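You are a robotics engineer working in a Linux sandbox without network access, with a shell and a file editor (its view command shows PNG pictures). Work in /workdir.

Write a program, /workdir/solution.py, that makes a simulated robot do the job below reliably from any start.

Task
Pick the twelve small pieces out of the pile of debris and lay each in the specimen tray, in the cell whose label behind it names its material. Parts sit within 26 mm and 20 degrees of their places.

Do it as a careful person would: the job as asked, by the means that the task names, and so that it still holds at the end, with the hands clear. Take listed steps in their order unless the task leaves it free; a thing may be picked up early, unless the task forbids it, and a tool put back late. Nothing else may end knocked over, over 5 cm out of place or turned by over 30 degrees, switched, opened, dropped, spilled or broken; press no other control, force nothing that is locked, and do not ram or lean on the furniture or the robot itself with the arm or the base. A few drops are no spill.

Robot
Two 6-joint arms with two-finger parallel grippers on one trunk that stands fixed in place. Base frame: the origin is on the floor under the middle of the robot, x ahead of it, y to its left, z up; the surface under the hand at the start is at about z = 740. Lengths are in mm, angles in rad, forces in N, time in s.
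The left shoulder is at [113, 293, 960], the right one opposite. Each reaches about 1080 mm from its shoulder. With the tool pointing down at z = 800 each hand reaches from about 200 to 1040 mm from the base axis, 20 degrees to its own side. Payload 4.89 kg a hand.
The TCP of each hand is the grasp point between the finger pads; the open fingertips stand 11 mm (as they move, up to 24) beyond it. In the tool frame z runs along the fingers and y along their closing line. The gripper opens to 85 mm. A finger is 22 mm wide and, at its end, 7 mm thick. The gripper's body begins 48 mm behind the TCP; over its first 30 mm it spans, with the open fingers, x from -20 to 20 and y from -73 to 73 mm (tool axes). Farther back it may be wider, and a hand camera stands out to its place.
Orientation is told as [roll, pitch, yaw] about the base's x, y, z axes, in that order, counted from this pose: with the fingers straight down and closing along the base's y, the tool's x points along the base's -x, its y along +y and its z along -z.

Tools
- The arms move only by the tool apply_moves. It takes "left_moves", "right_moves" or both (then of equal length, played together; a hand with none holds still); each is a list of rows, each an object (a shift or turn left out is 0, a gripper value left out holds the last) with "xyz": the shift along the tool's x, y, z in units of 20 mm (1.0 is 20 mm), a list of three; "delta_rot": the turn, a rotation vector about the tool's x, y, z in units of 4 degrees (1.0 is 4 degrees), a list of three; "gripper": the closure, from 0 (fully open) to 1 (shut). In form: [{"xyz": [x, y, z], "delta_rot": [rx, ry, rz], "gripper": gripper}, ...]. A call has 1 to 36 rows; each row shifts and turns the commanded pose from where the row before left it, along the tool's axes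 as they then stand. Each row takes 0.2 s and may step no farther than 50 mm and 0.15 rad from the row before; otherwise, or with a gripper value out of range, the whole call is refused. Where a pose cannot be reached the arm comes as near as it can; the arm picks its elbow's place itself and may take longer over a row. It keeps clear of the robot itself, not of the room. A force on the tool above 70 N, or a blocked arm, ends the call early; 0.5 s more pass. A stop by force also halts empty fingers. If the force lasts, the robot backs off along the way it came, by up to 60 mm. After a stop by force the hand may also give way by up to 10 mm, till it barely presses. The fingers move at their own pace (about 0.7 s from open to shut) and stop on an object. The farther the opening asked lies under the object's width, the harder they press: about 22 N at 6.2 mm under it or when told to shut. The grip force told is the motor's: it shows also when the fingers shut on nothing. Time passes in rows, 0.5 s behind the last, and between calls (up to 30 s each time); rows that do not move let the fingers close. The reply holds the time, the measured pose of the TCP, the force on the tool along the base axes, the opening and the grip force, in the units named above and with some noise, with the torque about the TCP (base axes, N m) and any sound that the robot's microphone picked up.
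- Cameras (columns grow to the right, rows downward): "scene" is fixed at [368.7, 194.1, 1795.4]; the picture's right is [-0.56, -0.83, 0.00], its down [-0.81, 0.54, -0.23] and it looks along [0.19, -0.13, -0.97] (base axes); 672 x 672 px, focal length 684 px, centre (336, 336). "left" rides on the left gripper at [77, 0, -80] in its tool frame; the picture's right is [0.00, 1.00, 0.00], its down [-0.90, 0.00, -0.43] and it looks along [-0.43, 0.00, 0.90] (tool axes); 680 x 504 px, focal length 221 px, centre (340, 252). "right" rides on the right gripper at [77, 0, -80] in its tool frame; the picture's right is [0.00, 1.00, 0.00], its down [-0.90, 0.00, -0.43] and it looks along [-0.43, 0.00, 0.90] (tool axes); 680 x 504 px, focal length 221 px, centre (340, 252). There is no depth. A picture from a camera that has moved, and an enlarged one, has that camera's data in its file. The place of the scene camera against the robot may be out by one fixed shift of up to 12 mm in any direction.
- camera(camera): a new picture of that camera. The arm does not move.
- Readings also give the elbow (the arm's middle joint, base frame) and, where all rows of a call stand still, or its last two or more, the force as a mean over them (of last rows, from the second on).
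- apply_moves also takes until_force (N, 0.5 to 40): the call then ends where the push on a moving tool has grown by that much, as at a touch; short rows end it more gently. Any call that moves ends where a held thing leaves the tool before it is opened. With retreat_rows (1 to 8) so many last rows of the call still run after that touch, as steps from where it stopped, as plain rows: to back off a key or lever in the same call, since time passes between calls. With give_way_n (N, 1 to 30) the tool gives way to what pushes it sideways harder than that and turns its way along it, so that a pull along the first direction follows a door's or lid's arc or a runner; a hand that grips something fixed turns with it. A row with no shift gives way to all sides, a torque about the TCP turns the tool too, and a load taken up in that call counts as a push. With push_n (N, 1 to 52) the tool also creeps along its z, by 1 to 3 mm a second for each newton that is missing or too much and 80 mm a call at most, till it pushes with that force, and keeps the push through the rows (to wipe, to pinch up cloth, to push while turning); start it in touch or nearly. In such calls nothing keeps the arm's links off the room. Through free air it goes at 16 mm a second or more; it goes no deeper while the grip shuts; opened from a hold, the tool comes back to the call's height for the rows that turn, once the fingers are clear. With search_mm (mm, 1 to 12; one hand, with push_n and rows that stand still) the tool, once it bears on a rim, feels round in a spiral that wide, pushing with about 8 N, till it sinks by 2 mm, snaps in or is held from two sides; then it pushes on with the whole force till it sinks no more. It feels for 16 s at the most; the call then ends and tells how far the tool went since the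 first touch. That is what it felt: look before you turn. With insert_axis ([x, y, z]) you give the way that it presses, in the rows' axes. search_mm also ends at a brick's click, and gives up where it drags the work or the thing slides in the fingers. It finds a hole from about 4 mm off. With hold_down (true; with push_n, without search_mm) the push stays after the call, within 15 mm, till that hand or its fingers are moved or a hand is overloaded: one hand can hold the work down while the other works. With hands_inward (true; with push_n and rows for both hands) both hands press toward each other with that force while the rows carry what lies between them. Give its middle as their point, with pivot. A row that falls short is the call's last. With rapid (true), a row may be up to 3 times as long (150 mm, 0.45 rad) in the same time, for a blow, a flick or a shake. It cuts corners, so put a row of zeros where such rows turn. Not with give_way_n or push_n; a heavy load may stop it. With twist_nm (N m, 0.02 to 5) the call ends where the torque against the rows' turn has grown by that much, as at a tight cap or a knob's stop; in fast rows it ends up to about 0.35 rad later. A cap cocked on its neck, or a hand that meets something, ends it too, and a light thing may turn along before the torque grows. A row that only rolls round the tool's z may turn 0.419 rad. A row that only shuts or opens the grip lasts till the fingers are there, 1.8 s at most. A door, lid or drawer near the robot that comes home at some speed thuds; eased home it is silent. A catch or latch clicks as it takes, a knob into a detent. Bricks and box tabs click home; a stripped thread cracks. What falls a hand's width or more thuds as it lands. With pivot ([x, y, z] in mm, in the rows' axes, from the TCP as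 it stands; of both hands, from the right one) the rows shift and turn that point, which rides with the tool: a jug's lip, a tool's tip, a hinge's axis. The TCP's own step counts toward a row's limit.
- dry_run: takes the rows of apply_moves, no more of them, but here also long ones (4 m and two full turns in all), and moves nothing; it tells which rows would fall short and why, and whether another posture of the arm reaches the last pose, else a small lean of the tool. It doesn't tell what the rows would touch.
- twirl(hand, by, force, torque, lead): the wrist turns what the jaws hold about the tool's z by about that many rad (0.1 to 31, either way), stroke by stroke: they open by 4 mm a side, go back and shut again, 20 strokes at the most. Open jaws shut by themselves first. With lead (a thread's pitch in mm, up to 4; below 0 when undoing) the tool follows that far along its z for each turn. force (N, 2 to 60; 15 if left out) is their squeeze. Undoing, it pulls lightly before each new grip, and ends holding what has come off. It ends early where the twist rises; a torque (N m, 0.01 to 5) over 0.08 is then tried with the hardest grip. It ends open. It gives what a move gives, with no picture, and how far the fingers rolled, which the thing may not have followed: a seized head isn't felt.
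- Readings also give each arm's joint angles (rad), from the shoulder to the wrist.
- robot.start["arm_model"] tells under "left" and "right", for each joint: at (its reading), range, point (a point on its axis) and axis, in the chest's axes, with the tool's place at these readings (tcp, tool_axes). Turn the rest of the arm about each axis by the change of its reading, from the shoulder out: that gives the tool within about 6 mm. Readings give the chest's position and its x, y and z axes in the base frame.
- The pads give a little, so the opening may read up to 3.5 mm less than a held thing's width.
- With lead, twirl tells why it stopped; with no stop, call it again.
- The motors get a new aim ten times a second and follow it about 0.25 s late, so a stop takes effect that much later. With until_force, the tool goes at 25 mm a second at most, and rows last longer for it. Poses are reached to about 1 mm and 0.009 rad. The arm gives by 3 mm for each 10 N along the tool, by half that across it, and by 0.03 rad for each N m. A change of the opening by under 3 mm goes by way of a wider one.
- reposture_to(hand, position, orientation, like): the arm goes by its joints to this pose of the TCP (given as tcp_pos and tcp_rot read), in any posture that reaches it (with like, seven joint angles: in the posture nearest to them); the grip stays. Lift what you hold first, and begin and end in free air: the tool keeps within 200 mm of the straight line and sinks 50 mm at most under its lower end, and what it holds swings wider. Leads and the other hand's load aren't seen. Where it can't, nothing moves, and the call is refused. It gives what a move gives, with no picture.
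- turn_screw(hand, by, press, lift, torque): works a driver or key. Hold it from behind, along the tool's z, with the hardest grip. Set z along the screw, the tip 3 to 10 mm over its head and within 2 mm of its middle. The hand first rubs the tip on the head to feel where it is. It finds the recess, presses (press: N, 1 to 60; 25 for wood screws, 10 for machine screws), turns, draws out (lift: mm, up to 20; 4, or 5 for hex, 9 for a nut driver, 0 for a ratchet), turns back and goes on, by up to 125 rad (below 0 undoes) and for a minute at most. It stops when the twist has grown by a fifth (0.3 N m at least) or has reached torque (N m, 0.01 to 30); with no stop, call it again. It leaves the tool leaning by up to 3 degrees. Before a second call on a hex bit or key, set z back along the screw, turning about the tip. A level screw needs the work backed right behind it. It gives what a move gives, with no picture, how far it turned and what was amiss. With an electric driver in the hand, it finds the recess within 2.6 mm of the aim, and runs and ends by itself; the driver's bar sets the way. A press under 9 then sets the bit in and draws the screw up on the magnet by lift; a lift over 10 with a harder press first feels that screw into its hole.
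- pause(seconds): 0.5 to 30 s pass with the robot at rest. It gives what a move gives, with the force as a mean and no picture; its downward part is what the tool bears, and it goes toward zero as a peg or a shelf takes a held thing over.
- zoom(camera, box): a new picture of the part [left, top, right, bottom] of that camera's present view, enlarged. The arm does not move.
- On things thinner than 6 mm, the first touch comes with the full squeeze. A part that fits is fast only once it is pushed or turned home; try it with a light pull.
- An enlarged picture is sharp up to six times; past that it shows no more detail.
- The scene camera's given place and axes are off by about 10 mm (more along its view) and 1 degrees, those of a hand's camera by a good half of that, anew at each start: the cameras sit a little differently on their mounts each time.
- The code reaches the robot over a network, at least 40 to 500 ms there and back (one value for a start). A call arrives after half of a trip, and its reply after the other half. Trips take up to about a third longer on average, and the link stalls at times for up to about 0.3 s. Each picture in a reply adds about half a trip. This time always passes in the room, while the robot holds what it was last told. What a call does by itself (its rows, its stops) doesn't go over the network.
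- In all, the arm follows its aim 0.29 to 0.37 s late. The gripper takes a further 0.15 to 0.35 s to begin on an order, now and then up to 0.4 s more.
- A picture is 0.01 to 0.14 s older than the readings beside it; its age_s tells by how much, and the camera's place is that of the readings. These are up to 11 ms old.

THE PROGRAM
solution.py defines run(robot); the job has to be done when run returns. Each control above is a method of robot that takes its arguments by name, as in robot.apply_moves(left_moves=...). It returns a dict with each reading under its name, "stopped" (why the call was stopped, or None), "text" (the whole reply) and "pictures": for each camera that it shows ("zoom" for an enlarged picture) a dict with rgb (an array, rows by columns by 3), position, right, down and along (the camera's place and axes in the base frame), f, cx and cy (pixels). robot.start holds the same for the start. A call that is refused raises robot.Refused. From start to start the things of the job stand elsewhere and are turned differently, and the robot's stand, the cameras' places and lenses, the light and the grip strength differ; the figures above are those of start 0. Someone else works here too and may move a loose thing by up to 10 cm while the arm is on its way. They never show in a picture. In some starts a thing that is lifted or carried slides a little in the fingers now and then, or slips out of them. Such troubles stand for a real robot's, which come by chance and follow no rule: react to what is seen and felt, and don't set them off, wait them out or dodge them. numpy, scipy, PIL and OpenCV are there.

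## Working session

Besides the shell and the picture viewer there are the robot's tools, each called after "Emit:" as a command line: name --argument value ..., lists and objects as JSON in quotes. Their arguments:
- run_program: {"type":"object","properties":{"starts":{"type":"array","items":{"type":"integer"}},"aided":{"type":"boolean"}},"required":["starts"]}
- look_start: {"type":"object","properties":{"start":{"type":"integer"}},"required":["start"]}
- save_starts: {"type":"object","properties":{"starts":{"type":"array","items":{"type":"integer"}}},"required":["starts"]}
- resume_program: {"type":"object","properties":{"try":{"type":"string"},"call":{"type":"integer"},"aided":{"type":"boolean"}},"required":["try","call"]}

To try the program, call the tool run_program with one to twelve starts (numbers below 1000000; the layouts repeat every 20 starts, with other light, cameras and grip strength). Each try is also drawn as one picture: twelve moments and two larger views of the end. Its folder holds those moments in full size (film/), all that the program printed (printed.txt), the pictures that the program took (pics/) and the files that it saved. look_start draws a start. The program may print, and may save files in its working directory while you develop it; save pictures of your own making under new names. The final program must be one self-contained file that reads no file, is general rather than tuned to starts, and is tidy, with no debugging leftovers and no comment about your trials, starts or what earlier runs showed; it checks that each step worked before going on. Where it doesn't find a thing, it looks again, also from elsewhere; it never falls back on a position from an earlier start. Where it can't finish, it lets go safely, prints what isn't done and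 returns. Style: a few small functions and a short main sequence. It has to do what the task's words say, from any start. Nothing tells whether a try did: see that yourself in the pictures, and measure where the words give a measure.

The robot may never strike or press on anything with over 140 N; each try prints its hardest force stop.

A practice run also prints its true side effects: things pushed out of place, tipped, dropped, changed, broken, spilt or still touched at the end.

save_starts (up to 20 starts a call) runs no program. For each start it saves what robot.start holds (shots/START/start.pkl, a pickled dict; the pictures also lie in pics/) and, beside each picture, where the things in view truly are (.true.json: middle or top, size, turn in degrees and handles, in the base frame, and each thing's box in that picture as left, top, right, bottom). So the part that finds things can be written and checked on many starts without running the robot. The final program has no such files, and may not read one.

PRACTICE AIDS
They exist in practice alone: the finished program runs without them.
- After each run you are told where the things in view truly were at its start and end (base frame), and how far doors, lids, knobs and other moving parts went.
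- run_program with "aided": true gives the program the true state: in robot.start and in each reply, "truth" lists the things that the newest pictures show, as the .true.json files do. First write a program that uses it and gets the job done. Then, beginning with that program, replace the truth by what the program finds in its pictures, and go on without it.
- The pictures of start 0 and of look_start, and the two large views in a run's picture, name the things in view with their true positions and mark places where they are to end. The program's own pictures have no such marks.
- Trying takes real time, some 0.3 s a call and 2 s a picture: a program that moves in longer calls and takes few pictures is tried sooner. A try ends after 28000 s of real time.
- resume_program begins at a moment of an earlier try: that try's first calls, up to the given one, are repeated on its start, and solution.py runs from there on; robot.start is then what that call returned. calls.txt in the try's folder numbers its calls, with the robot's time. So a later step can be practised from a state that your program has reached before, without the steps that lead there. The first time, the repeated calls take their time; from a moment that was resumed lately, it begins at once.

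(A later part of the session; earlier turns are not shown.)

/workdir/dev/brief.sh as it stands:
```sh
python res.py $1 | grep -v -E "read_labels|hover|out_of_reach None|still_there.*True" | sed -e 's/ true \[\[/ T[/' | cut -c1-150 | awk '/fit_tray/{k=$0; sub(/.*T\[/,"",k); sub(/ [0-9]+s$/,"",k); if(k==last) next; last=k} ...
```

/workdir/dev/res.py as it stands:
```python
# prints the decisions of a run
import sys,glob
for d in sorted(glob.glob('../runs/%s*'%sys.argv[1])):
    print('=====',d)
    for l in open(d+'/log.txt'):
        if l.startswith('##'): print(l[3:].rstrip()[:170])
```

Emit:
run_program --starts '[2004,2109,2210,2311,2417,2500,2602,2703,2805,2907]'

```text
start 2004: the program ran to its end; ended at 940 s after 485 calls; force stops 0; side effects: none; picture: runs/021_start2004/film.png
truly, at the start (base frame, mm): brick lump middle [483.0, -259.0, 762.0], turned 156.0 degrees; concrete lump middle [405.0, 272.0, 763.0], turned -69.0 degrees; asphalt lump middle [294.0, -427.0, 753.0], turned 136.0 degrees; tile shard middle [514.0, 146.0, 749.0], turned 149.0 degrees; plaster chunk middle [490.0, -17.0, 752.0], turned 68.0 degrees; insulation chunk middle [269.0, 425.0, 756.0], turned -26.0 degrees; pine stub middle [531.0, 241.0, 752.0], turned 48.0 degrees; chipboard corner middle [290.0, -298.0, 749.0], turned -74.0 degrees; waste pipe ring middle [532.0, 64.0, 752.0], turned -87.0 degrees; copper elbow middle [477.0, -87.0, 751.0], turned 2.0 degrees; brass fitting middle [353.0, -312.0, 754.0], turned 29.0 degrees; rusty nut middle [278.0, 255.0, 749.0], turned 176.0 degrees; old slat middle [705.0, 297.0, 788.0], turned -144.0 degrees; long pine slat middle [674.0, 295.0, 773.0], turned -42.0 degrees; old slat middle [714.0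, 317.0, 773.0], turned -51.0 degrees; plywood slab middle [692.0, 327.0, 758.0], turned -96.0 degrees
truly, at the end (base frame, mm): brick lump middle [383.0, 168.0, 763.0], turned 0.0 degrees; concrete lump middle [383.0, 101.0, 763.0], turned 0.0 degrees; asphalt lump middle [383.0, 35.0, 761.0], turned 0.0 degrees; tile shard middle [384.0, -33.0, 757.0], turned 0.0 degrees; plaster chunk middle [384.0, -99.0, 760.0], turned 0.0 degrees; insulation chunk middle [383.0, -165.0, 764.0], turned 1.0 degrees; pine stub middle [301.0, 168.0, 760.0], turned 1.0 degrees; chipboard corner middle [302.0, 101.0, 757.0], turned 0.0 degrees; waste pipe ring middle [302.0, 34.0, 760.0], turned -106.0 degrees; copper elbow middle [303.0, -35.0, 759.0], turned 2.0 degrees; brass fitting middle [303.0, -99.0, 762.0], turned 60.0 degrees; rusty nut middle [301.0, -167.0, 757.0], turned -120.0 degrees; plastic moulding middle [489.0, 527.0, 779.0], turned -115.0 degrees; old slat middle [496.0, 529.0, 770.0], turned -109.0 degrees; plywood slab middle [459.0, 531.0, 758.0], turned -1.0 degrees; faced slab middle [429.0, -518.0, 746.0], turned -151.0 degrees
All twelve pieces lie in their cells.

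start 2109: the program ran to its end; ended at 964 s after 477 calls; force stops 0; side effects: none; picture: runs/021_start2109/film.png
truly, at the start (base frame, mm): brick lump middle [514.0, -302.0, 755.0], turned 177.0 degrees; concrete lump middle [407.0, 144.0, 763.0], turned -84.0 degrees; asphalt lump middle [317.0, -486.0, 753.0], turned -76.0 degrees; tile shard middle [265.0, 161.0, 749.0], turned -30.0 degrees; plaster chunk middle [526.0, -149.0, 752.0], turned 44.0 degrees; insulation chunk middle [279.0, 259.0, 756.0], turned -66.0 degrees; pine stub middle [478.0, 291.0, 760.0], turned -28.0 degrees; chipboard corner middle [285.0, -401.0, 749.0], turned 9.0 degrees; waste pipe ring middle [503.0, -67.0, 752.0], turned 138.0 degrees; copper elbow middle [503.0, -230.0, 751.0], turned -43.0 degrees; brass fitting middle [395.0, -349.0, 759.0], turned -37.0 degrees; rusty nut middle [297.0, 410.0, 749.0], turned 156.0 degrees; long pine slat middle [672.0, -250.0, 756.0], turned -74.0 degrees; long pine slat middle [674.0, 195.0, 773.0], turned -42.0 degrees; old slat middle [705.0, 197.0, 788.0], turned -144.0 degrees; old slat middle [649.0, -203.0, 746.0], turned -113.0 degrees
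truly, at the end (base frame, mm): brick lump middle [385.0, 68.0, 763.0], turned -1.0 degrees; concrete lump middle [385.0, 1.0, 763.0], turned 0.0 degrees; asphalt lump middle [385.0, -67.0, 761.0], turned 0.0 degrees; tile shard middle [384.0, -133.0, 757.0], turned 0.0 degrees; plaster chunk middle [383.0, -200.0, 760.0], turned 1.0 degrees; insulation chunk middle [387.0, -267.0, 764.0], turned 2.0 degrees; pine stub middle [302.0, 68.0, 760.0], turned 0.0 degrees; chipboard corner middle [300.0, 1.0, 757.0], turned 0.0 degrees; waste pipe ring middle [302.0, -66.0, 760.0], turned 164.0 degrees; copper elbow middle [304.0, -136.0, 759.0], turned 3.0 degrees; brass fitting middle [297.0, -200.0, 762.0], turned 59.0 degrees; rusty nut middle [300.0, -270.0, 757.0], turned -180.0 degrees; plastic moulding middle [489.0, 427.0, 779.0], turned -115.0 degrees; faced slab middle [429.0, -618.0, 746.0], turned -151.0 degrees; old slat middle [496.0, 429.0, 770.0], turned -109.0 degrees; plywood slab middle [459.0, 431.0, 758.0], turned -1.0 degrees
All twelve pieces lie in their cells.

start 2210: the program ran to its end; ended at 1041 s after 455 calls; force stops 0; side effects: none; picture: runs/021_start2210/film.png
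truly, at the start (base frame, mm): brick lump middle [744.0, -428.0, 755.0], turned -140.0 degrees; concrete lump middle [769.0, 327.0, 762.0], turned 144.0 degrees; asphalt lump middle [668.0, -413.0, 753.0], turned -48.0 degrees; tile shard middle [910.0, 124.0, 749.0], turned 27.0 degrees; plaster chunk middle [881.0, 26.0, 752.0], turned 43.0 degrees; insulation chunk middle [652.0, 298.0, 756.0], turned -49.0 degrees; pine stub middle [753.0, 417.0, 752.0], turned 56.0 degrees; chipboard corner middle [684.0, -257.0, 749.0], turned -163.0 degrees; waste pipe ring middle [946.0, 45.0, 752.0], turned -94.0 degrees; copper elbow middle [903.0, -159.0, 751.0], turned 176.0 degrees; brass fitting middle [918.0, -67.0, 754.0], turned 10.0 degrees; rusty nut middle [678.0, 461.0, 749.0], turned 128.0 degrees; plywood slab middle [860.0, -308.0, 745.0], turned -170.0 degrees; plasterboard slab middle [884.0, 319.0, 746.0], turned 0.0 degrees; faced slab middle [830.0, -517.0, 746.0], turned -151.0 degrees; plastic moulding middle [889.0, 527.0, 779.0], turned -115.0 degrees
truly, at the end (base frame, mm): brick lump middle [781.0, 168.0, 763.0], turned 0.0 degrees; concrete lump middle [784.0, 99.0, 763.0], turned -1.0 degrees; asphalt lump middle [782.0, 35.0, 761.0], turned -1.0 degrees; tile shard middle [784.0, -34.0, 757.0], turned 0.0 degrees; plaster chunk middle [783.0, -100.0, 760.0], turned 1.0 degrees; insulation chunk middle [784.0, -167.0, 764.0], turned 2.0 degrees; pine stub middle [702.0, 168.0, 760.0], turned 0.0 degrees; chipboard corner middle [701.0, 101.0, 757.0], turned 0.0 degrees; waste pipe ring middle [702.0, 34.0, 760.0], turned -75.0 degrees; copper elbow middle [703.0, -35.0, 759.0], turned 2.0 degrees; brass fitting middle [701.0, -99.0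, 762.0], turned 0.0 degrees; rusty nut middle [701.0, -168.0, 757.0], turned 0.0 degrees
All twelve pieces lie in their cells.

start 2311: the program ran to its end; ended at 1078 s after 497 calls; force stops 0; side effects: none; picture: runs/021_start2311/film.png
truly, at the start (base frame, mm): brick lump middle [389.0, -247.0, 760.0], turned -114.0 degrees; concrete lump middle [380.0, 386.0, 768.0], turned 130.0 degrees; asphalt lump middle [284.0, -390.0, 753.0], turned -28.0 degrees; tile shard middle [507.0, 207.0, 749.0], turned -130.0 degrees; plaster chunk middle [542.0, 9.0, 752.0], turned -90.0 degrees; insulation chunk middle [270.0, 451.0, 756.0], turned -143.0 degrees; pine stub middle [381.0, 268.0, 752.0], turned -159.0 degrees; chipboard corner middle [309.0, -283.0, 749.0], turned -17.0 degrees; waste pipe ring middle [484.0, 127.0, 752.0], turned -129.0 degrees; copper elbow middle [482.0, -120.0, 751.0], turned 67.0 degrees; brass fitting middle [556.0, -145.0, 754.0], turned 89.0 degrees; rusty nut middle [283.0, 257.0, 749.0], turned 108.0 degrees; long pine slat middle [672.0, -150.0, 756.0], turned -74.0 degrees; plastic moulding middle [695.0, -199.0, 743.0], turned -135.0 degrees; old slat middle [705.0, 297.0, 788.0], turned -144.0 degrees; old slat middle [692.0, -354.0, 761.0], turned -22.0 degrees
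truly, at the end (base frame, mm): brick lump middle [383.0, 168.0, 763.0], turned 0.0 degrees; concrete lump middle [383.0, 99.0, 763.0], turned 0.0 degrees; asphalt lump middle [383.0, 32.0, 761.0], turned -1.0 degrees; tile shard middle [382.0, -34.0, 757.0], turned 0.0 degrees; plaster chunk middle [382.0, -100.0, 760.0], turned 0.0 degrees; insulation chunk middle [385.0, -168.0, 764.0], turned 1.0 degrees; pine stub middle [301.0, 167.0, 760.0], turned 0.0 degrees; chipboard corner middle [300.0, 100.0, 757.0], turned -1.0 degrees; waste pipe ring middle [301.0, 34.0, 760.0], turned -151.0 degrees; copper elbow middle [304.0, -37.0, 759.0], turned 2.0 degrees; brass fitting middle [302.0, -100.0, 762.0], turned 120.0 degrees; rusty nut middle [302.0, -167.0, 757.0], turned -180.0 degrees; plastic moulding middle [489.0, 527.0, 779.0], turned -115.0 degrees; old slat middle [496.0, 529.0, 770.0], turned -109.0 degrees; plywood slab middle [459.0, 531.0, 758.0], turned -1.0 degrees; faced slab middle [429.0, -518.0, 746.0], turned -151.0 degrees
All twelve pieces lie in their cells.

start 2417: the program ran to its end; ended at 948 s after 473 calls; force stops 0; side effects: none; picture: runs/021_start2417/film.png
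truly, at the start (base frame, mm): brick lump middle [470.0, -306.0, 764.0], turned 151.0 degrees; concrete lump middle [335.0, 542.0, 755.0], turned -88.0 degrees; asphalt lump middle [276.0, -370.0, 753.0], turned -145.0 degrees; tile shard middle [499.0, 136.0, 749.0], turned 1.0 degrees; plaster chunk middle [536.0, -17.0, 752.0], turned -164.0 degrees; insulation chunk middle [277.0, 315.0, 756.0], turned -5.0 degrees; pine stub middle [500.0, 347.0, 764.0], turned 162.0 degrees; chipboard corner middle [296.0, -211.0, 749.0], turned 165.0 degrees; waste pipe ring middle [512.0, 50.0, 752.0], turned -11.0 degrees; copper elbow middle [478.0, -112.0, 751.0], turned -99.0 degrees; brass fitting middle [576.0, -104.0, 754.0], turned -128.0 degrees; rusty nut middle [268.0, 518.0, 749.0], turned -53.0 degrees; hardboard slab middle [641.0, 210.0, 761.0], turned -119.0 degrees; long pine slat middle [673.0, 232.0, 770.0], turned -152.0 degrees; long pine slat middle [616.0, 170.0, 749.0], turned -87.0 degrees; plastic moulding middle [667.0, 158.0, 755.0], turned -83.0 degrees
truly, at the end (base frame, mm): brick lump middle [382.0, 218.0, 763.0], turned -1.0 degrees; concrete lump middle [386.0, 151.0, 763.0], turned -1.0 degrees; asphalt lump middle [386.0, 85.0, 761.0], turned -1.0 degrees; tile shard middle [385.0, 18.0, 757.0], turned 0.0 degrees; plaster chunk middle [383.0, -50.0, 760.0], turned 1.0 degrees; insulation chunk middle [382.0, -115.0, 764.0], turned 0.0 degrees; pine stub middle [301.0, 218.0, 760.0], turned 0.0 degrees; chipboard corner middle [303.0, 152.0, 757.0], turned 0.0 degrees; waste pipe ring middle [301.0, 83.0, 760.0], turned -30.0 degrees; copper elbow middle [302.0, 13.0, 759.0], turned -7.0 degrees; brass fitting middle [301.0,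 -51.0, 762.0], turned -60.0 degrees; rusty nut middle [301.0, -117.0, 757.0], turned 0.0 degrees; plastic moulding middle [489.0, 577.0, 779.0], turned -115.0 degrees; old slat middle [496.0, 579.0, 770.0], turned -109.0 degrees; plywood slab middle [459.0, 581.0, 758.0], turned -1.0 degrees; plasterboard slab middle [455.0, 568.0, 746.0], turned -13.0 degrees
All twelve pieces lie in their cells.

start 2500: the program ran to its end; ended at 946 s after 464 calls; force stops 0; side effects: none; picture: runs/021_start2500/film.png
truly, at the start (base frame, mm): brick lump middle [615.0, -99.0, 755.0], turned -135.0 degrees; concrete lump middle [497.0, 455.0, 755.0], turned -127.0 degrees; asphalt lump middle [355.0, -222.0, 753.0], turned -127.0 degrees; tile shard middle [682.0, 344.0, 749.0], turned 90.0 degrees; plaster chunk middle [624.0, 15.0, 752.0], turned 44.0 degrees; insulation chunk middle [421.0, 489.0, 756.0], turned 147.0 degrees; pine stub middle [384.0, 333.0, 752.0], turned -42.0 degrees; chipboard corner middle [374.0, -295.0, 749.0], turned 94.0 degrees; waste pipe ring middle [595.0, 86.0, 752.0], turned -67.0 degrees; copper elbow middle [605.0, 183.0, 751.0], turned 148.0 degrees; brass fitting middle [587.0, -230.0, 763.0], turned 118.0 degrees; rusty nut middle [392.0, 420.0, 749.0], turned -92.0 degrees; plastic moulding middle [589.0, 577.0, 779.0], turned -115.0 degrees; old slat middle [596.0, 579.0, 770.0], turned -109.0 degrees; specimen tray middle [450.0, 50.0, 752.0], turned -90.0 degrees; plywood slab middle [559.0, 581.0, 758.0], turned -1.0 degrees
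truly, at the end (base frame, mm): brick lump middle [482.0, 217.0, 763.0], turned 0.0 degrees; concrete lump middle [483.0, 151.0, 763.0], turned -1.0 degrees; asphalt lump middle [483.0, 84.0, 761.0], turned 0.0 degrees; tile shard middle [483.0, 17.0, 757.0], turned -1.0 degrees; plaster chunk middle [484.0, -50.0, 760.0], turned 1.0 degrees; insulation chunk middle [484.0, -117.0, 764.0], turned 1.0 degrees; pine stub middle [401.0, 219.0, 760.0], turned 0.0 degrees; chipboard corner middle [401.0, 150.0, 757.0], turned 0.0 degrees; waste pipe ring middle [401.0, 83.0, 760.0], turned -92.0 degrees; copper elbow middle [405.0, 15.0, 759.0], turned 3.0 degrees; brass fitting middle [400.0, -50.0, 762.0], turned 120.0 degrees; rusty nut middle [400.0, -117.0, 757.0], turned 0.0 degrees; plastic moulding middle [589.0, 577.0, 779.0], turned -115.0 degrees; plywood slab middle [559.0, 581.0, 758.0], turned -1.0 degrees; old slat middle [596.0, 579.0, 770.0], turned -109.0 degrees; faced slab middle [529.0, -468.0, 746.0], turned -151.0 degrees
All twelve pieces lie in their cells.

start 2602: the program ran to its end; ended at 1221 s after 621 calls; force stops 0; side effects: none; picture: runs/021_start2602/film.png
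truly, at the start (base frame, mm): brick lump middle [464.0, -372.0, 764.0], turned 89.0 degrees; concrete lump middle [516.0, 331.0, 762.0], turned 22.0 degrees; asphalt lump middle [306.0, -401.0, 753.0], turned -65.0 degrees; tile shard middle [515.0, 91.0, 749.0], turned -69.0 degrees; plaster chunk middle [499.0, -72.0, 752.0], turned -113.0 degrees; insulation chunk middle [308.0, 402.0, 756.0], turned -102.0 degrees; pine stub middle [404.0, 348.0, 754.0], turned -172.0 degrees; chipboard corner middle [297.0, -302.0, 749.0], turned 22.0 degrees; waste pipe ring middle [470.0, 1.0, 752.0], turned -90.0 degrees; copper elbow middle [516.0, -248.0, 751.0], turned 69.0 degrees; brass fitting middle [352.0, -480.0, 754.0], turned -123.0 degrees; rusty nut middle [292.0, 291.0, 749.0], turned 13.0 degrees; old slat middle [604.0, -428.0, 776.0], turned -113.0 degrees; long pine slat middle [672.0, -200.0, 756.0], turned -74.0 degrees; old slat middle [692.0, -403.0, 761.0], turned -22.0 degrees; plastic moulding middle [695.0, -249.0, 743.0], turned -135.0 degrees
truly, at the end (base frame, mm): brick lump middle [383.0, 118.0, 763.0], turned -1.0 degrees; concrete lump middle [384.0, 50.0, 763.0], turned 0.0 degrees; asphalt lump middle [383.0, -15.0, 761.0], turned 0.0 degrees; tile shard middle [385.0, -83.0, 757.0], turned -1.0 degrees; plaster chunk middle [384.0, -150.0, 760.0], turned 1.0 degrees; insulation chunk middle [384.0, -216.0, 764.0], turned 1.0 degrees; pine stub middle [302.0, 119.0, 760.0], turned 0.0 degrees; chipboard corner middle [302.0, 51.0, 757.0], turned 0.0 degrees; waste pipe ring middle [302.0, -16.0, 760.0], turned -46.0 degrees; copper elbow middle [304.0, -87.0, 759.0], turned -7.0 degrees; brass fitting middle [303.0, -148.0, 762.0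], turned -60.0 degrees; rusty nut middle [301.0, -220.0, 757.0], turned 0.0 degrees; plastic moulding middle [492.0, 469.0, 779.0], turned -122.0 degrees; faced slab middle [430.0, -568.0, 746.0], turned -151.0 degrees; old slat middle [499.0, 476.0, 770.0], turned -114.0 degrees; plywood slab middle [459.0, 482.0, 758.0], turned -1.0 degrees
All twelve pieces lie in their cells.

start 2703: the program ran to its end; ended at 921 s after 462 calls; force stops 0; side effects: none; picture: runs/021_start2703/film.png
truly, at the start (base frame, mm): brick lump middle [393.0, -326.0, 755.0], turned -94.0 degrees; concrete lump middle [458.0, 463.0, 768.0], turned 64.0 degrees; asphalt lump middle [352.0, -189.0, 753.0], turned 160.0 degrees; tile shard middle [577.0, 288.0, 749.0], turned 50.0 degrees; plaster chunk middle [551.0, 69.0, 752.0], turned -180.0 degrees; insulation chunk middle [349.0, 524.0, 756.0], turned -24.0 degrees; pine stub middle [484.0, 389.0, 764.0], turned -64.0 degrees; chipboard corner middle [559.0, -85.0, 749.0], turned -104.0 degrees; waste pipe ring middle [540.0, 145.0, 752.0], turned 137.0 degrees; copper elbow middle [527.0, -18.0, 751.0], turned -88.0 degrees; brass fitting middle [588.0, -4.0, 754.0], turned 115.0 degrees; rusty nut middle [373.0, 444.0, 749.0], turned 135.0 degrees; plywood slab middle [510.0, -208.0, 745.0], turned -170.0 degrees; old slat middle [653.0, -278.0, 776.0], turned -113.0 degrees; old slat middle [755.0, 397.0, 788.0], turned -144.0 degrees; long pine slat middle [722.0, -50.0, 756.0], turned -74.0 degrees
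truly, at the end (base frame, mm): brick lump middle [432.0, 268.0, 763.0], turned 0.0 degrees; concrete lump middle [431.0, 201.0, 763.0], turned 0.0 degrees; asphalt lump middle [433.0, 133.0, 761.0], turned -1.0 degrees; tile shard middle [433.0, 67.0, 757.0], turned 0.0 degrees; plaster chunk middle [433.0, 0.0, 760.0], turned 1.0 degrees; insulation chunk middle [434.0, -67.0, 764.0], turned 2.0 degrees; pine stub middle [350.0, 269.0, 760.0], turned 0.0 degrees; chipboard corner middle [351.0, 201.0, 757.0], turned 0.0 degrees; waste pipe ring middle [349.0, 132.0, 760.0], turned 104.0 degrees; copper elbow middle [354.0, 62.0, 759.0], turned -5.0 degrees; brass fitting middle [350.0, 1.0, 762.0], turned 61.0 degrees; rusty nut middle [351.0, -68.0, 757.0], turned -120.0 degrees; plastic moulding middle [539.0, 627.0, 779.0], turned -115.0 degrees; plywood slab middle [509.0, 631.0, 758.0], turned -1.0 degrees; old slat middle [546.0, 629.0, 770.0], turned -109.0 degrees; plasterboard slab middle [505.0, 618.0, 746.0], turned -13.0 degrees
All twelve pieces lie in their cells.

start 2805: the program ran to its end; ended at 1129 s after 464 calls; force stops 0; side effects: none; picture: runs/021_start2805/film.png
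truly, at the start (base frame, mm): brick lump middle [458.0, -346.0, 755.0], turned -77.0 degrees; concrete lump middle [560.0, 347.0, 768.0], turned -31.0 degrees; asphalt lump middle [520.0, -381.0, 753.0], turned -24.0 degrees; tile shard middle [697.0, 143.0, 749.0], turned -39.0 degrees; plaster chunk middle [744.0, -68.0, 752.0], turned -103.0 degrees; insulation chunk middle [476.0, 292.0, 756.0], turned 35.0 degrees; pine stub middle [654.0, 391.0, 759.0], turned 156.0 degrees; chipboard corner middle [494.0, -522.0, 749.0], turned 15.0 degrees; waste pipe ring middle [688.0, 33.0, 752.0], turned -138.0 degrees; copper elbow middle [705.0, -188.0, 751.0], turned -77.0 degrees; brass fitting middle [501.0, -260.0, 754.0], turned -69.0 degrees; rusty nut middle [499.0, 429.0, 749.0], turned -76.0 degrees; specimen tray middle [550.0, 0.0, 752.0], turned -90.0 degrees; plasterboard slab middle [643.0, 317.0, 746.0], turned 0.0 degrees; plywood slab middle [660.0, -308.0, 745.0], turned -170.0 degrees; long pine slat middle [816.0, 120.0, 749.0], turned -87.0 degrees
truly, at the end (base frame, mm): brick lump middle [583.0, 168.0, 763.0], turned 0.0 degrees; concrete lump middle [582.0, 100.0, 763.0], turned 0.0 degrees; asphalt lump middle [583.0, 34.0, 761.0], turned 0.0 degrees; tile shard middle [583.0, -33.0, 757.0], turned 0.0 degrees; plaster chunk middle [584.0, -100.0, 760.0], turned 0.0 degrees; insulation chunk middle [583.0, -167.0, 764.0], turned 1.0 degrees; pine stub middle [501.0, 167.0, 760.0], turned 1.0 degrees; chipboard corner middle [501.0, 100.0, 757.0], turned 0.0 degrees; waste pipe ring middle [501.0, 34.0, 760.0], turned -120.0 degrees; copper elbow middle [505.0, -35.0, 759.0], turned 3.0 degrees; brass fitting middle [501.0, -100.0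, 762.0], turned -61.0 degrees; rusty nut middle [501.0, -167.0, 757.0], turned -180.0 degrees
All twelve pieces lie in their cells.

start 2907: the program ran to its end; ended at 965 s after 461 calls; force stops 0; side effects: none; picture: runs/021_start2907/film.png
truly, at the start (base frame, mm): brick lump middle [415.0, -233.0, 755.0], turned 61.0 degrees; concrete lump middle [544.0, 421.0, 768.0], turned 23.0 degrees; asphalt lump middle [366.0, -333.0, 753.0], turned 55.0 degrees; tile shard middle [578.0, 265.0, 749.0], turned -74.0 degrees; plaster chunk middle [603.0, 197.0, 752.0], turned -28.0 degrees; insulation chunk middle [409.0, 562.0, 756.0], turned 41.0 degrees; pine stub middle [639.0, 455.0, 760.0], turned 1.0 degrees; chipboard corner middle [382.0, -150.0, 749.0], turned 108.0 degrees; waste pipe ring middle [586.0, 108.0, 752.0], turned 94.0 degrees; copper elbow middle [617.0, 24.0, 751.0], turned -98.0 degrees; brass fitting middle [497.0, -250.0, 763.0], turned -22.0 degrees; rusty nut middle [365.0, 461.0, 749.0], turned -30.0 degrees; long pine slat middle [772.0, -50.0, 756.0], turned -74.0 degrees; plasterboard slab middle [530.0, 437.0, 746.0], turned 8.0 degrees; old slat middle [749.0, -3.0, 746.0], turned -113.0 degrees; plywood slab middle [560.0, -208.0, 744.0], turned -170.0 degrees
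truly, at the end (base frame, mm): brick lump middle [482.0, 268.0, 763.0], turned -1.0 degrees; concrete lump middle [483.0, 202.0, 763.0], turned 0.0 degrees; asphalt lump middle [482.0, 134.0, 761.0], turned -1.0 degrees; tile shard middle [485.0, 67.0, 757.0], turned 0.0 degrees; plaster chunk middle [483.0, 1.0, 760.0], turned 0.0 degrees; insulation chunk middle [484.0, -67.0, 764.0], turned 2.0 degrees; pine stub middle [402.0, 268.0, 760.0], turned 0.0 degrees; chipboard corner middle [400.0, 201.0, 757.0], turned 0.0 degrees; waste pipe ring middle [400.0, 134.0, 760.0], turned 60.0 degrees; copper elbow middle [405.0, 66.0, 759.0], turned 1.0 degrees; brass fitting middle [400.0, -1.0, 762.0], turned 61.0 degrees; rusty nut middle [400.0, -66.0, 757.0], turned 60.0 degrees; plastic moulding middle [589.0, 627.0, 779.0], turned -115.0 degrees; plywood slab middle [559.0, 631.0, 758.0], turned -1.0 degrees; plasterboard slab middle [555.0, 618.0, 746.0], turned -13.0 degrees; old slat middle [596.0, 629.0, 770.0], turned -109.0 degrees
All twelve pieces lie in their cells.
```

```bash
cd /workdir; md5sum solution.py; ls runs/021_start2602 runs/021_start2602/film; head -5 runs/021_start2602/calls.txt | cut -c1-300; cat dev/moved.py; grep -c . runs/021_start2602/calls.txt; for r in runs/021*; do echo $r $(cat $r/printed.txt) $(grep -c -i -E "thud" $r/calls.txt); done
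```

```text
db131fb02d6bb117811f746009458702  solution.py
runs/021_start2602:
calls.txt
film
film.png
pics
printed.txt
solution.py

runs/021_start2602/film:
00_0s.png
01_46s.png
02_91s.png
03_136s.png
04_201s.png
05_285s.png
06_404s.png
07_573s.png
08_793s.png
09_929s.png
10_1091s.png
11_1221s.png
1 3.7 s apply_moves
2 7.5 s apply_moves
3 7.6 s zoom
4 13.3 s apply_moves
5 13.5 s zoom
# first sightings against the layout's true places
import json,glob,re,sys,numpy as np
N=dict(zip('BRICK CONCRETE ASPHALT TILE PLASTER FOAM PINE CHIPBOARD PLASTIC COPPER BRASS STEEL'.split(),['brick lump', 'concrete lump', 'asphalt lump', 'tile shard', 'plaster chunk', 'insulation chunk', 'pine stub', 'chipboard corner', 'waste pipe ring', 'copper elbow', 'brass fitting', 'rusty nut']))
for d in sorted(g for a in sys.argv[1:] for g in glob.glob('../runs/%s*'%a)):
    s=int(d.split('start')[1]); T={}
    for f in glob.glob('../shots/%d/pics/*.true.json'%(s%20)):
        for x in json.load(open(f))['things']: T[x['name']]=x
    L=[l for l in open(d+'/log.txt') if l.startswith('##')]; out={}; last={}
    for l in L:
        w=l.split()
        if w[2]=='locate': last[w[3]]=[float(x) for x in re.findall(r'-?\d+\.?\d*',l)][5:8]
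        if w[2]=='plan' and w[3] not in out:
            t=T.get(N[w[3]]); out[w[3]]=round(float(np.linalg.norm(np.subtract(last[w[3]],t.get('centre') or t.get('top'))[:2])),1) if t else None
    print(d[8:],list(out.values()))
621
runs/021_start2004 All twelve pieces lie in their cells. 0
runs/021_start2109 All twelve pieces lie in their cells. 0
runs/021_start2210 All twelve pieces lie in their cells. 0
runs/021_start2311 All twelve pieces lie in their cells. 0
runs/021_start2417 All twelve pieces lie in their cells. 0
runs/021_start2500 All twelve pieces lie in their cells. 0
runs/021_start2602 All twelve pieces lie in their cells. 0
runs/021_start2703 All twelve pieces lie in their cells. 0
runs/021_start2805 All twelve pieces lie in their cells. 0
runs/021_start2907 All twelve pieces lie in their cells. 0
```

View /workdir/runs/021_start2602/film.png

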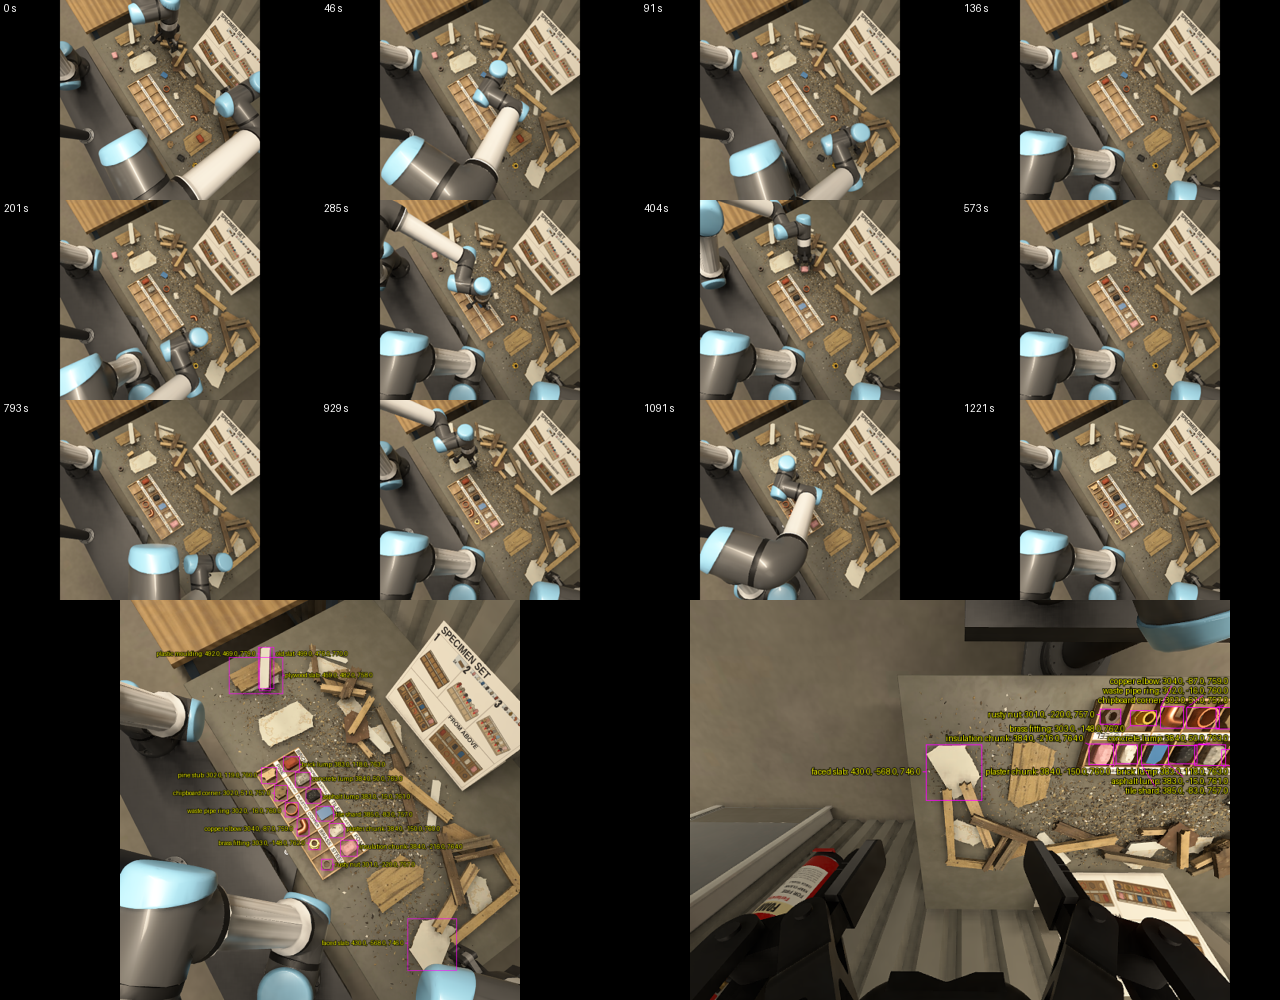

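```bash
cd /workdir/runs/021_start2602; python - <<'EOF'
import cv2,glob,numpy as np
fs=sorted(glob.glob('film/*.png')); ims=[]
for f in fs:
    im=cv2.imread(f); h=im.shape[0]; s=h/400
    c=im[int(30*s):int(160*s),int(90*s):int(220*s)]
    c=cv2.resize(c,(330,330),interpolation=cv2.INTER_CUBIC); cv2.putText(c,f[8:-4],(4,20),0,0.7,(0,255,255),2); ims.append(c)
cv2.imwrite('/workdir/dev/a.png',np.vstack([np.hstack(ims[i:i+4]) for i in (0,4,8)]))
EOF
ls pics | wc -l; ls pics | head -4; cd ..; ls -d *start*2 | tr '\n' ' '
```

```text
544
000_left.json
000_left.png
000_right.json
000_right.png
005_start2 006_start22 010_start2 011_start2 012_start2 013_start2 016_start1222 016_start512 018_start52 020_start52 021_start2602 
```

View /workdir/dev/a.png

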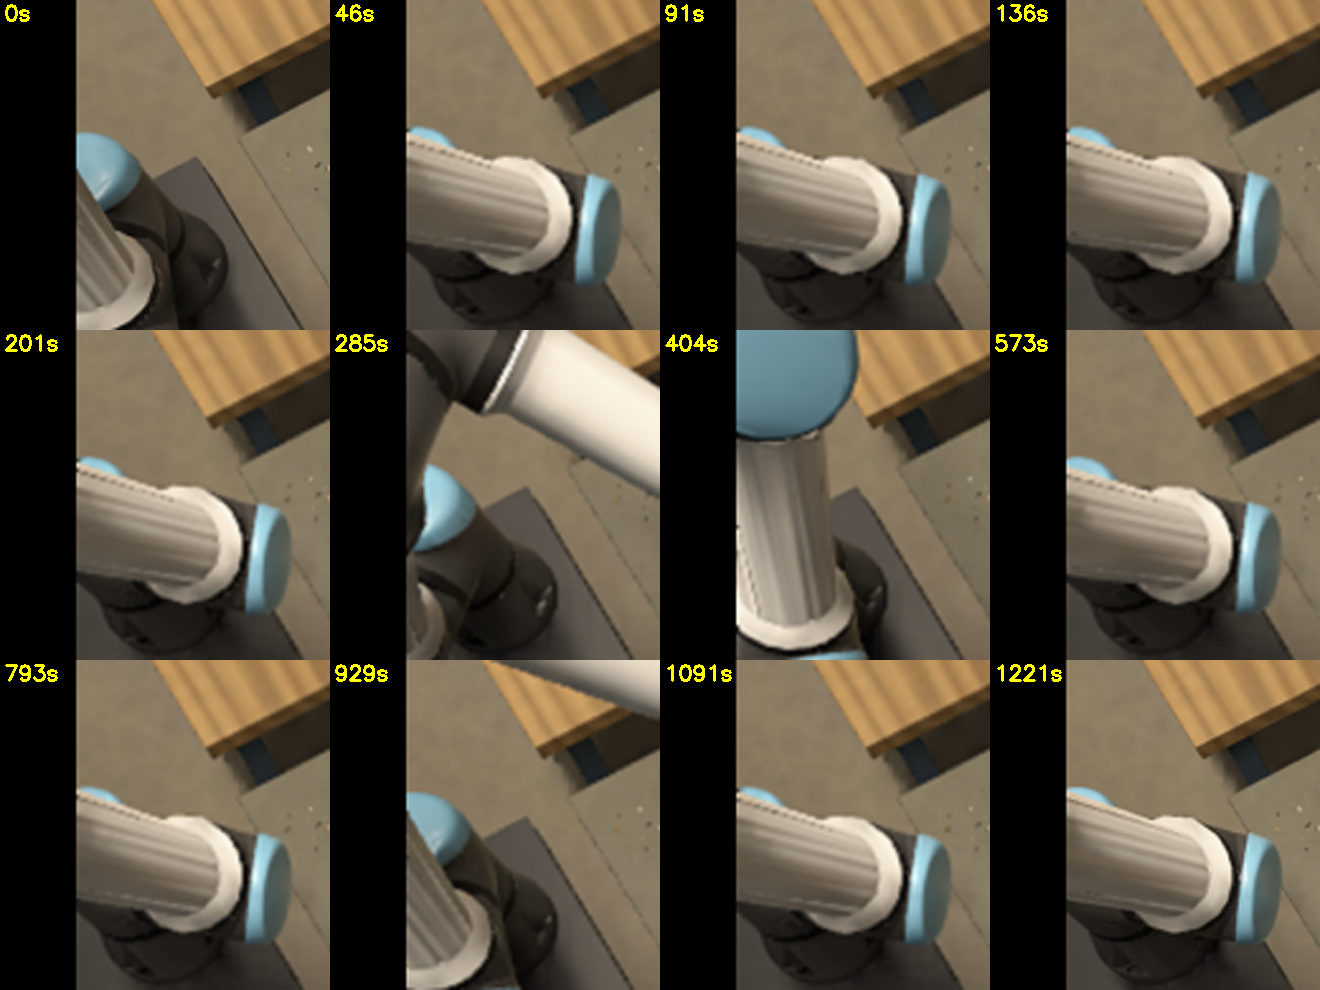

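```bash
cd /workdir/runs/021_start2602; python - <<'EOF'
import cv2,glob,numpy as np
fs=sorted(glob.glob('film/*.png')); ims=[]
for f in fs:
    im=cv2.imread(f); h,w=im.shape[:2]; s=h/400; o=(w-h)//2
    c=im[int(30*s):int(160*s),o+int(80*s):o+int(210*s)]
    c=cv2.resize(c,(330,330),interpolation=cv2.INTER_CUBIC); cv2.putText(c,f[8:-4],(4,20),0,0.7,(0,255,255),2); ims.append(c)
cv2.imwrite('/workdir/dev/a.png',np.vstack([np.hstack(ims[i:i+4]) for i in (0,4,8)]))
EOF
cd ../../dev; sh brief.sh 016_start1222 | grep -E "PINE|pick" | sed -n 1,60p | grep -A1 PINE | head -40
```

```text
229 leads PINE [[632, 112], [402, 347], [392, -345], [397, 510]] 3s
233 locate PINE at [632. 112. 754.] exp False -> 0.24 [624.7 102.9 765. ] yaw 26 tilt 5 2s
237 locate PINE at [402. 347. 754.] exp False -> 0.59 [404.2 347.9 754.2] yaw -172 tilt 90 2s
237 plan PINE spots 0 cost inf left lean 90/0 w 26.8 gap 12 d 8.0 start [402. 363. 754.] end [301. 117. 776.] 0s
237 plan PINE spots 6 cost 9.5 left lean 60/30 w 51.4 gap 12 d 3.0 start [402. 363. 763.] end [515.  99. 767.] 1s
237 sort PINE already False done False 9s
252 pick True w 37.5/36.4 err [-0.3 -1.7 -0.1] 0s
--
441 locate PINE at [404. 348. 754.] exp True -> 0.59 [404.2 347.9 754.2] yaw -172 tilt 90 2s
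441 plan PINE spots 0 cost inf left lean 90/0 w 26.8 gap 12 d 8.0 start [402. 363. 754.] end [301. 117. 776.] 0s
441 plan PINE spots 12 cost 9.5 left lean 60/30 w 51.4 gap 12 d 3.0 start [402. 363. 763.] end [516.  99. 767.] 3s
447 pick True w 51.9/51.4 err [ 1.5 -0.6  6.7] 0s
459 locate PINE at [516.  90. 752.] exp True -> 0.55 [515.5  89.7 752.3] yaw 0 tilt 0 1s
459 plan PINE spots 0 cost 0.2 left lean 0/0 w 26.8 gap 12 d 8.0 start [515.  90. 768.] end [301. 117. 776.] 0s
464 pick True w 27.9/26.8 err [1.5 0.6 0.1] 0s
478 locate PINE at [301. 118. 760.] exp True -> 0.51 [300.5 117.5 759.8] yaw -1 tilt 2 2s
478 sort PINE already False done True 10s
542 locate PINE at [300. 117. 760.] exp True -> 0.53 [300.6 117.3 760. ] yaw -0 tilt 2 1s
542 sort PINE already True done True 2s
```

View /workdir/dev/a.png

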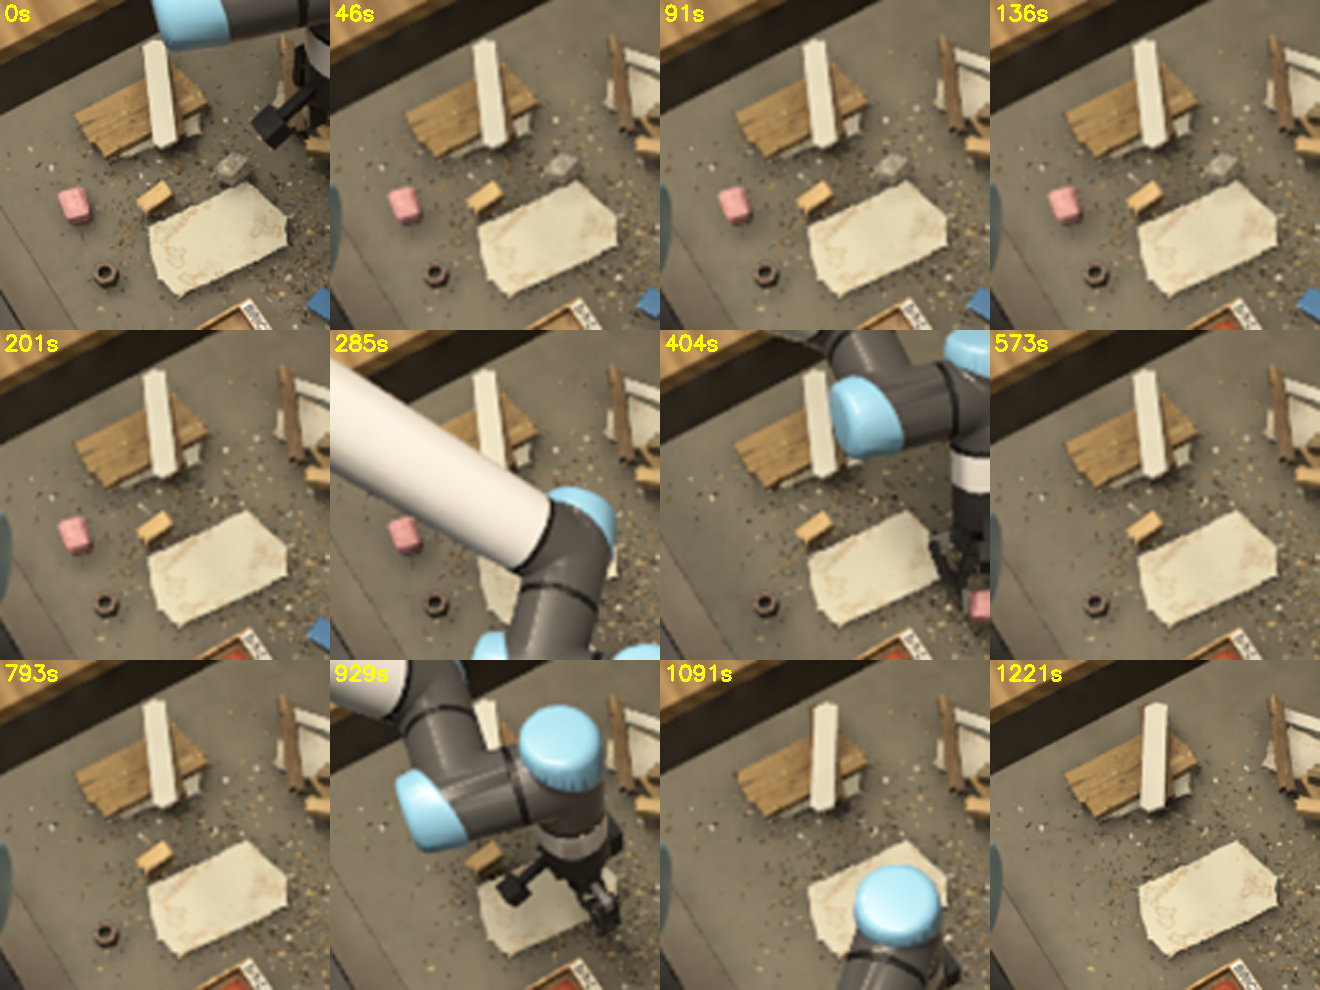

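```bash
cd /workdir/dev; cat t_cellplan.py | head -40; grep -h -E " plan .*lean ([4-9][0-9])/|plan .*lean [0-9]+/([4-9][0-9])" ../runs/01[469]*/log.txt ../runs/013*/log.txt | grep -v "cost inf" | cut -c1-150; grep -n -A14 "^441 \|## 441 plan PINE spots 12" ../runs/016_start1222/log.txt | tail -22 | cut -c1-200; grep PINE p1b_corners.py
```

```text
# how often a piece lying anyhow flat in its cell offers a grip
from final import *
import pickle,time
class R: start=pickle.load(open('../shots/0/start.pkl','rb'))
arms=[Arm(R,s) for s in('left','right')]
rng=np.random.default_rng(0); tray=pose([500,0,764.]); spots=[np.array(p) for p in([650,100,740.],[480,-330,740.],[450,330,740.])]
for k,(name,sh) in enumerate(PIECES.items()):
    home=tray@pose(CELLS[k]-sh.bottom(SAME)*Z); out=[]; t=time.time()
    for lie in (0*X,np.pi/2*X,np.pi*X):
        for _ in range(3):
            while True:
                F=turn(rng.uniform(0,6.28)*Z)@turn(lie); c=carry(F,sh.corners); lo,hi=-30.5-c.min(0),30.5-c.max(0)
                if (lo<hi)[:2].all(): break
            xy=np.clip(rng.uniform(lo-5,hi+5),lo,hi)[:2]
            F=tray@pose(CELLS[k]+np.r_[xy,-sh.bottom(F)])@F
            cost=plan(arms,tray,sh,F,home,spots,[])[0]; o='%.0f'%cost
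            if cost>30:
                G=F.copy(); G[:2,3]=home[:2,3]; o+='>%.0f'%plan(arms,tray,sh,G,home,spots,[])[0]
            out.append(o)
        out.append('|')
    print('%-10s'%name,*out,len(grips_on(sh).costs),'%.0fs'%(time.time()-t),flush=True)
## 237 plan PINE spots 6 cost 9.5 left lean 60/30 w 51.4 gap 12 d 3.0 start [402. 363. 763.] end [515.  99. 767.] 1s
## 441 plan PINE spots 12 cost 9.5 left lean 60/30 w 51.4 gap 12 d 3.0 start [402. 363. 763.] end [516.  99. 767.] 3s
## 237 plan PINE spots 6 cost 9.7 left lean 60/30 w 51.4 gap 12 d 3.0 start [402. 363. 762.] end [515. 100. 767.] 1s
## 439 plan PINE spots 12 cost 9.7 left lean 60/30 w 51.4 gap 12 d 3.0 start [402. 363. 762.] end [515. 100. 767.] 2s
718:441 pic 185 {'camera': 'left', 'box': [319, 111, 552, 284]} ('x',)
719-## 441 locate PINE at [404. 348. 754.] exp True -> 0.59 [404.2 347.9 754.2] yaw -172 tilt 90 2s
720-## 441 plan PINE spots 0 cost inf left lean 90/0 w 26.8 gap 12 d 8.0 start [402. 363. 754.] end [301. 117. 776.] 0s
721:## 441 plan PINE spots 12 cost 9.5 left lean 60/30 w 51.4 gap 12 d 3.0 start [402. 363. 763.] end [516.  99. 767.] 3s
722-442 dry_run every row is in reach
723-## 442 out_of_reach None 0s
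724-443 apply_moves left 23 {} t 969.1 [401.4, 362.7, 887.4] [-0.026, 1.049, 1.696] F [0.4, 1.1, -0.2] w 63.3 0.0 None []
725-444 pic 186 {'camera': 'left', 'box': [282, 308, 403, 398]} ('x',)
726-## hover 0.59 0.9
727-## 444 still_there PINE True 0s
728-445 apply_moves left 27 {'until_force': 5} t 975.5 [403.5, 362.2, 768.4] [-0.027, 1.047, 1.686] F [-0.1, -0.1, 1.6] w 63.3 0.2 stopped in row 26 (left hand): the force on the tool changed by as mu
729-446 apply_moves left 3 {} t 977.0 [403.5, 362.3, 769.4] [-0.028, 1.051, 1.686] F [-0.4, -0.8, 0.8] w 63.3 0.1 None []
730-447 apply_moves left 1 {} t 979.3 [403.5, 362.3, 769.6] [-0.033, 1.049, 1.681] F [-0.4, -0.5, 0.4] w 51.9 26.3 None []
731-## 447 pick True w 51.9/51.4 err [ 1.5 -0.6  6.7] 0s
732-448 apply_moves left 11 {} t 982.5 [402.4, 363.1, 890.2] [-0.031, 1.049, 1.683] F [0.1, -0.8, 0.6] w 51.9 26.4 None []
733-449 apply_moves left 31 {} t 989.6 [516.8, 104.5, 853.9] [-0.002, -0.524, -1.567] F [0.7, 0.7, 0.3] w 51.9 26.2 None []
734-## 449 bring True w 51.9 0s
735-450 apply_moves left 19 {'until_force': 5} t 994.3 [514.7, 105.2, 770.5] [-0.002, -0.524, -1.574] F [0.5, 0.3, 0.0] w 51.9 26.6 None []
    "PINE": [25.7, 3.5, 21.5, 8.4, 23.1, 14, 0.6, 13, -22.3, 14, -23, 8.8, -25.7, 4.4, -19.7, 0.5, -17,
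```

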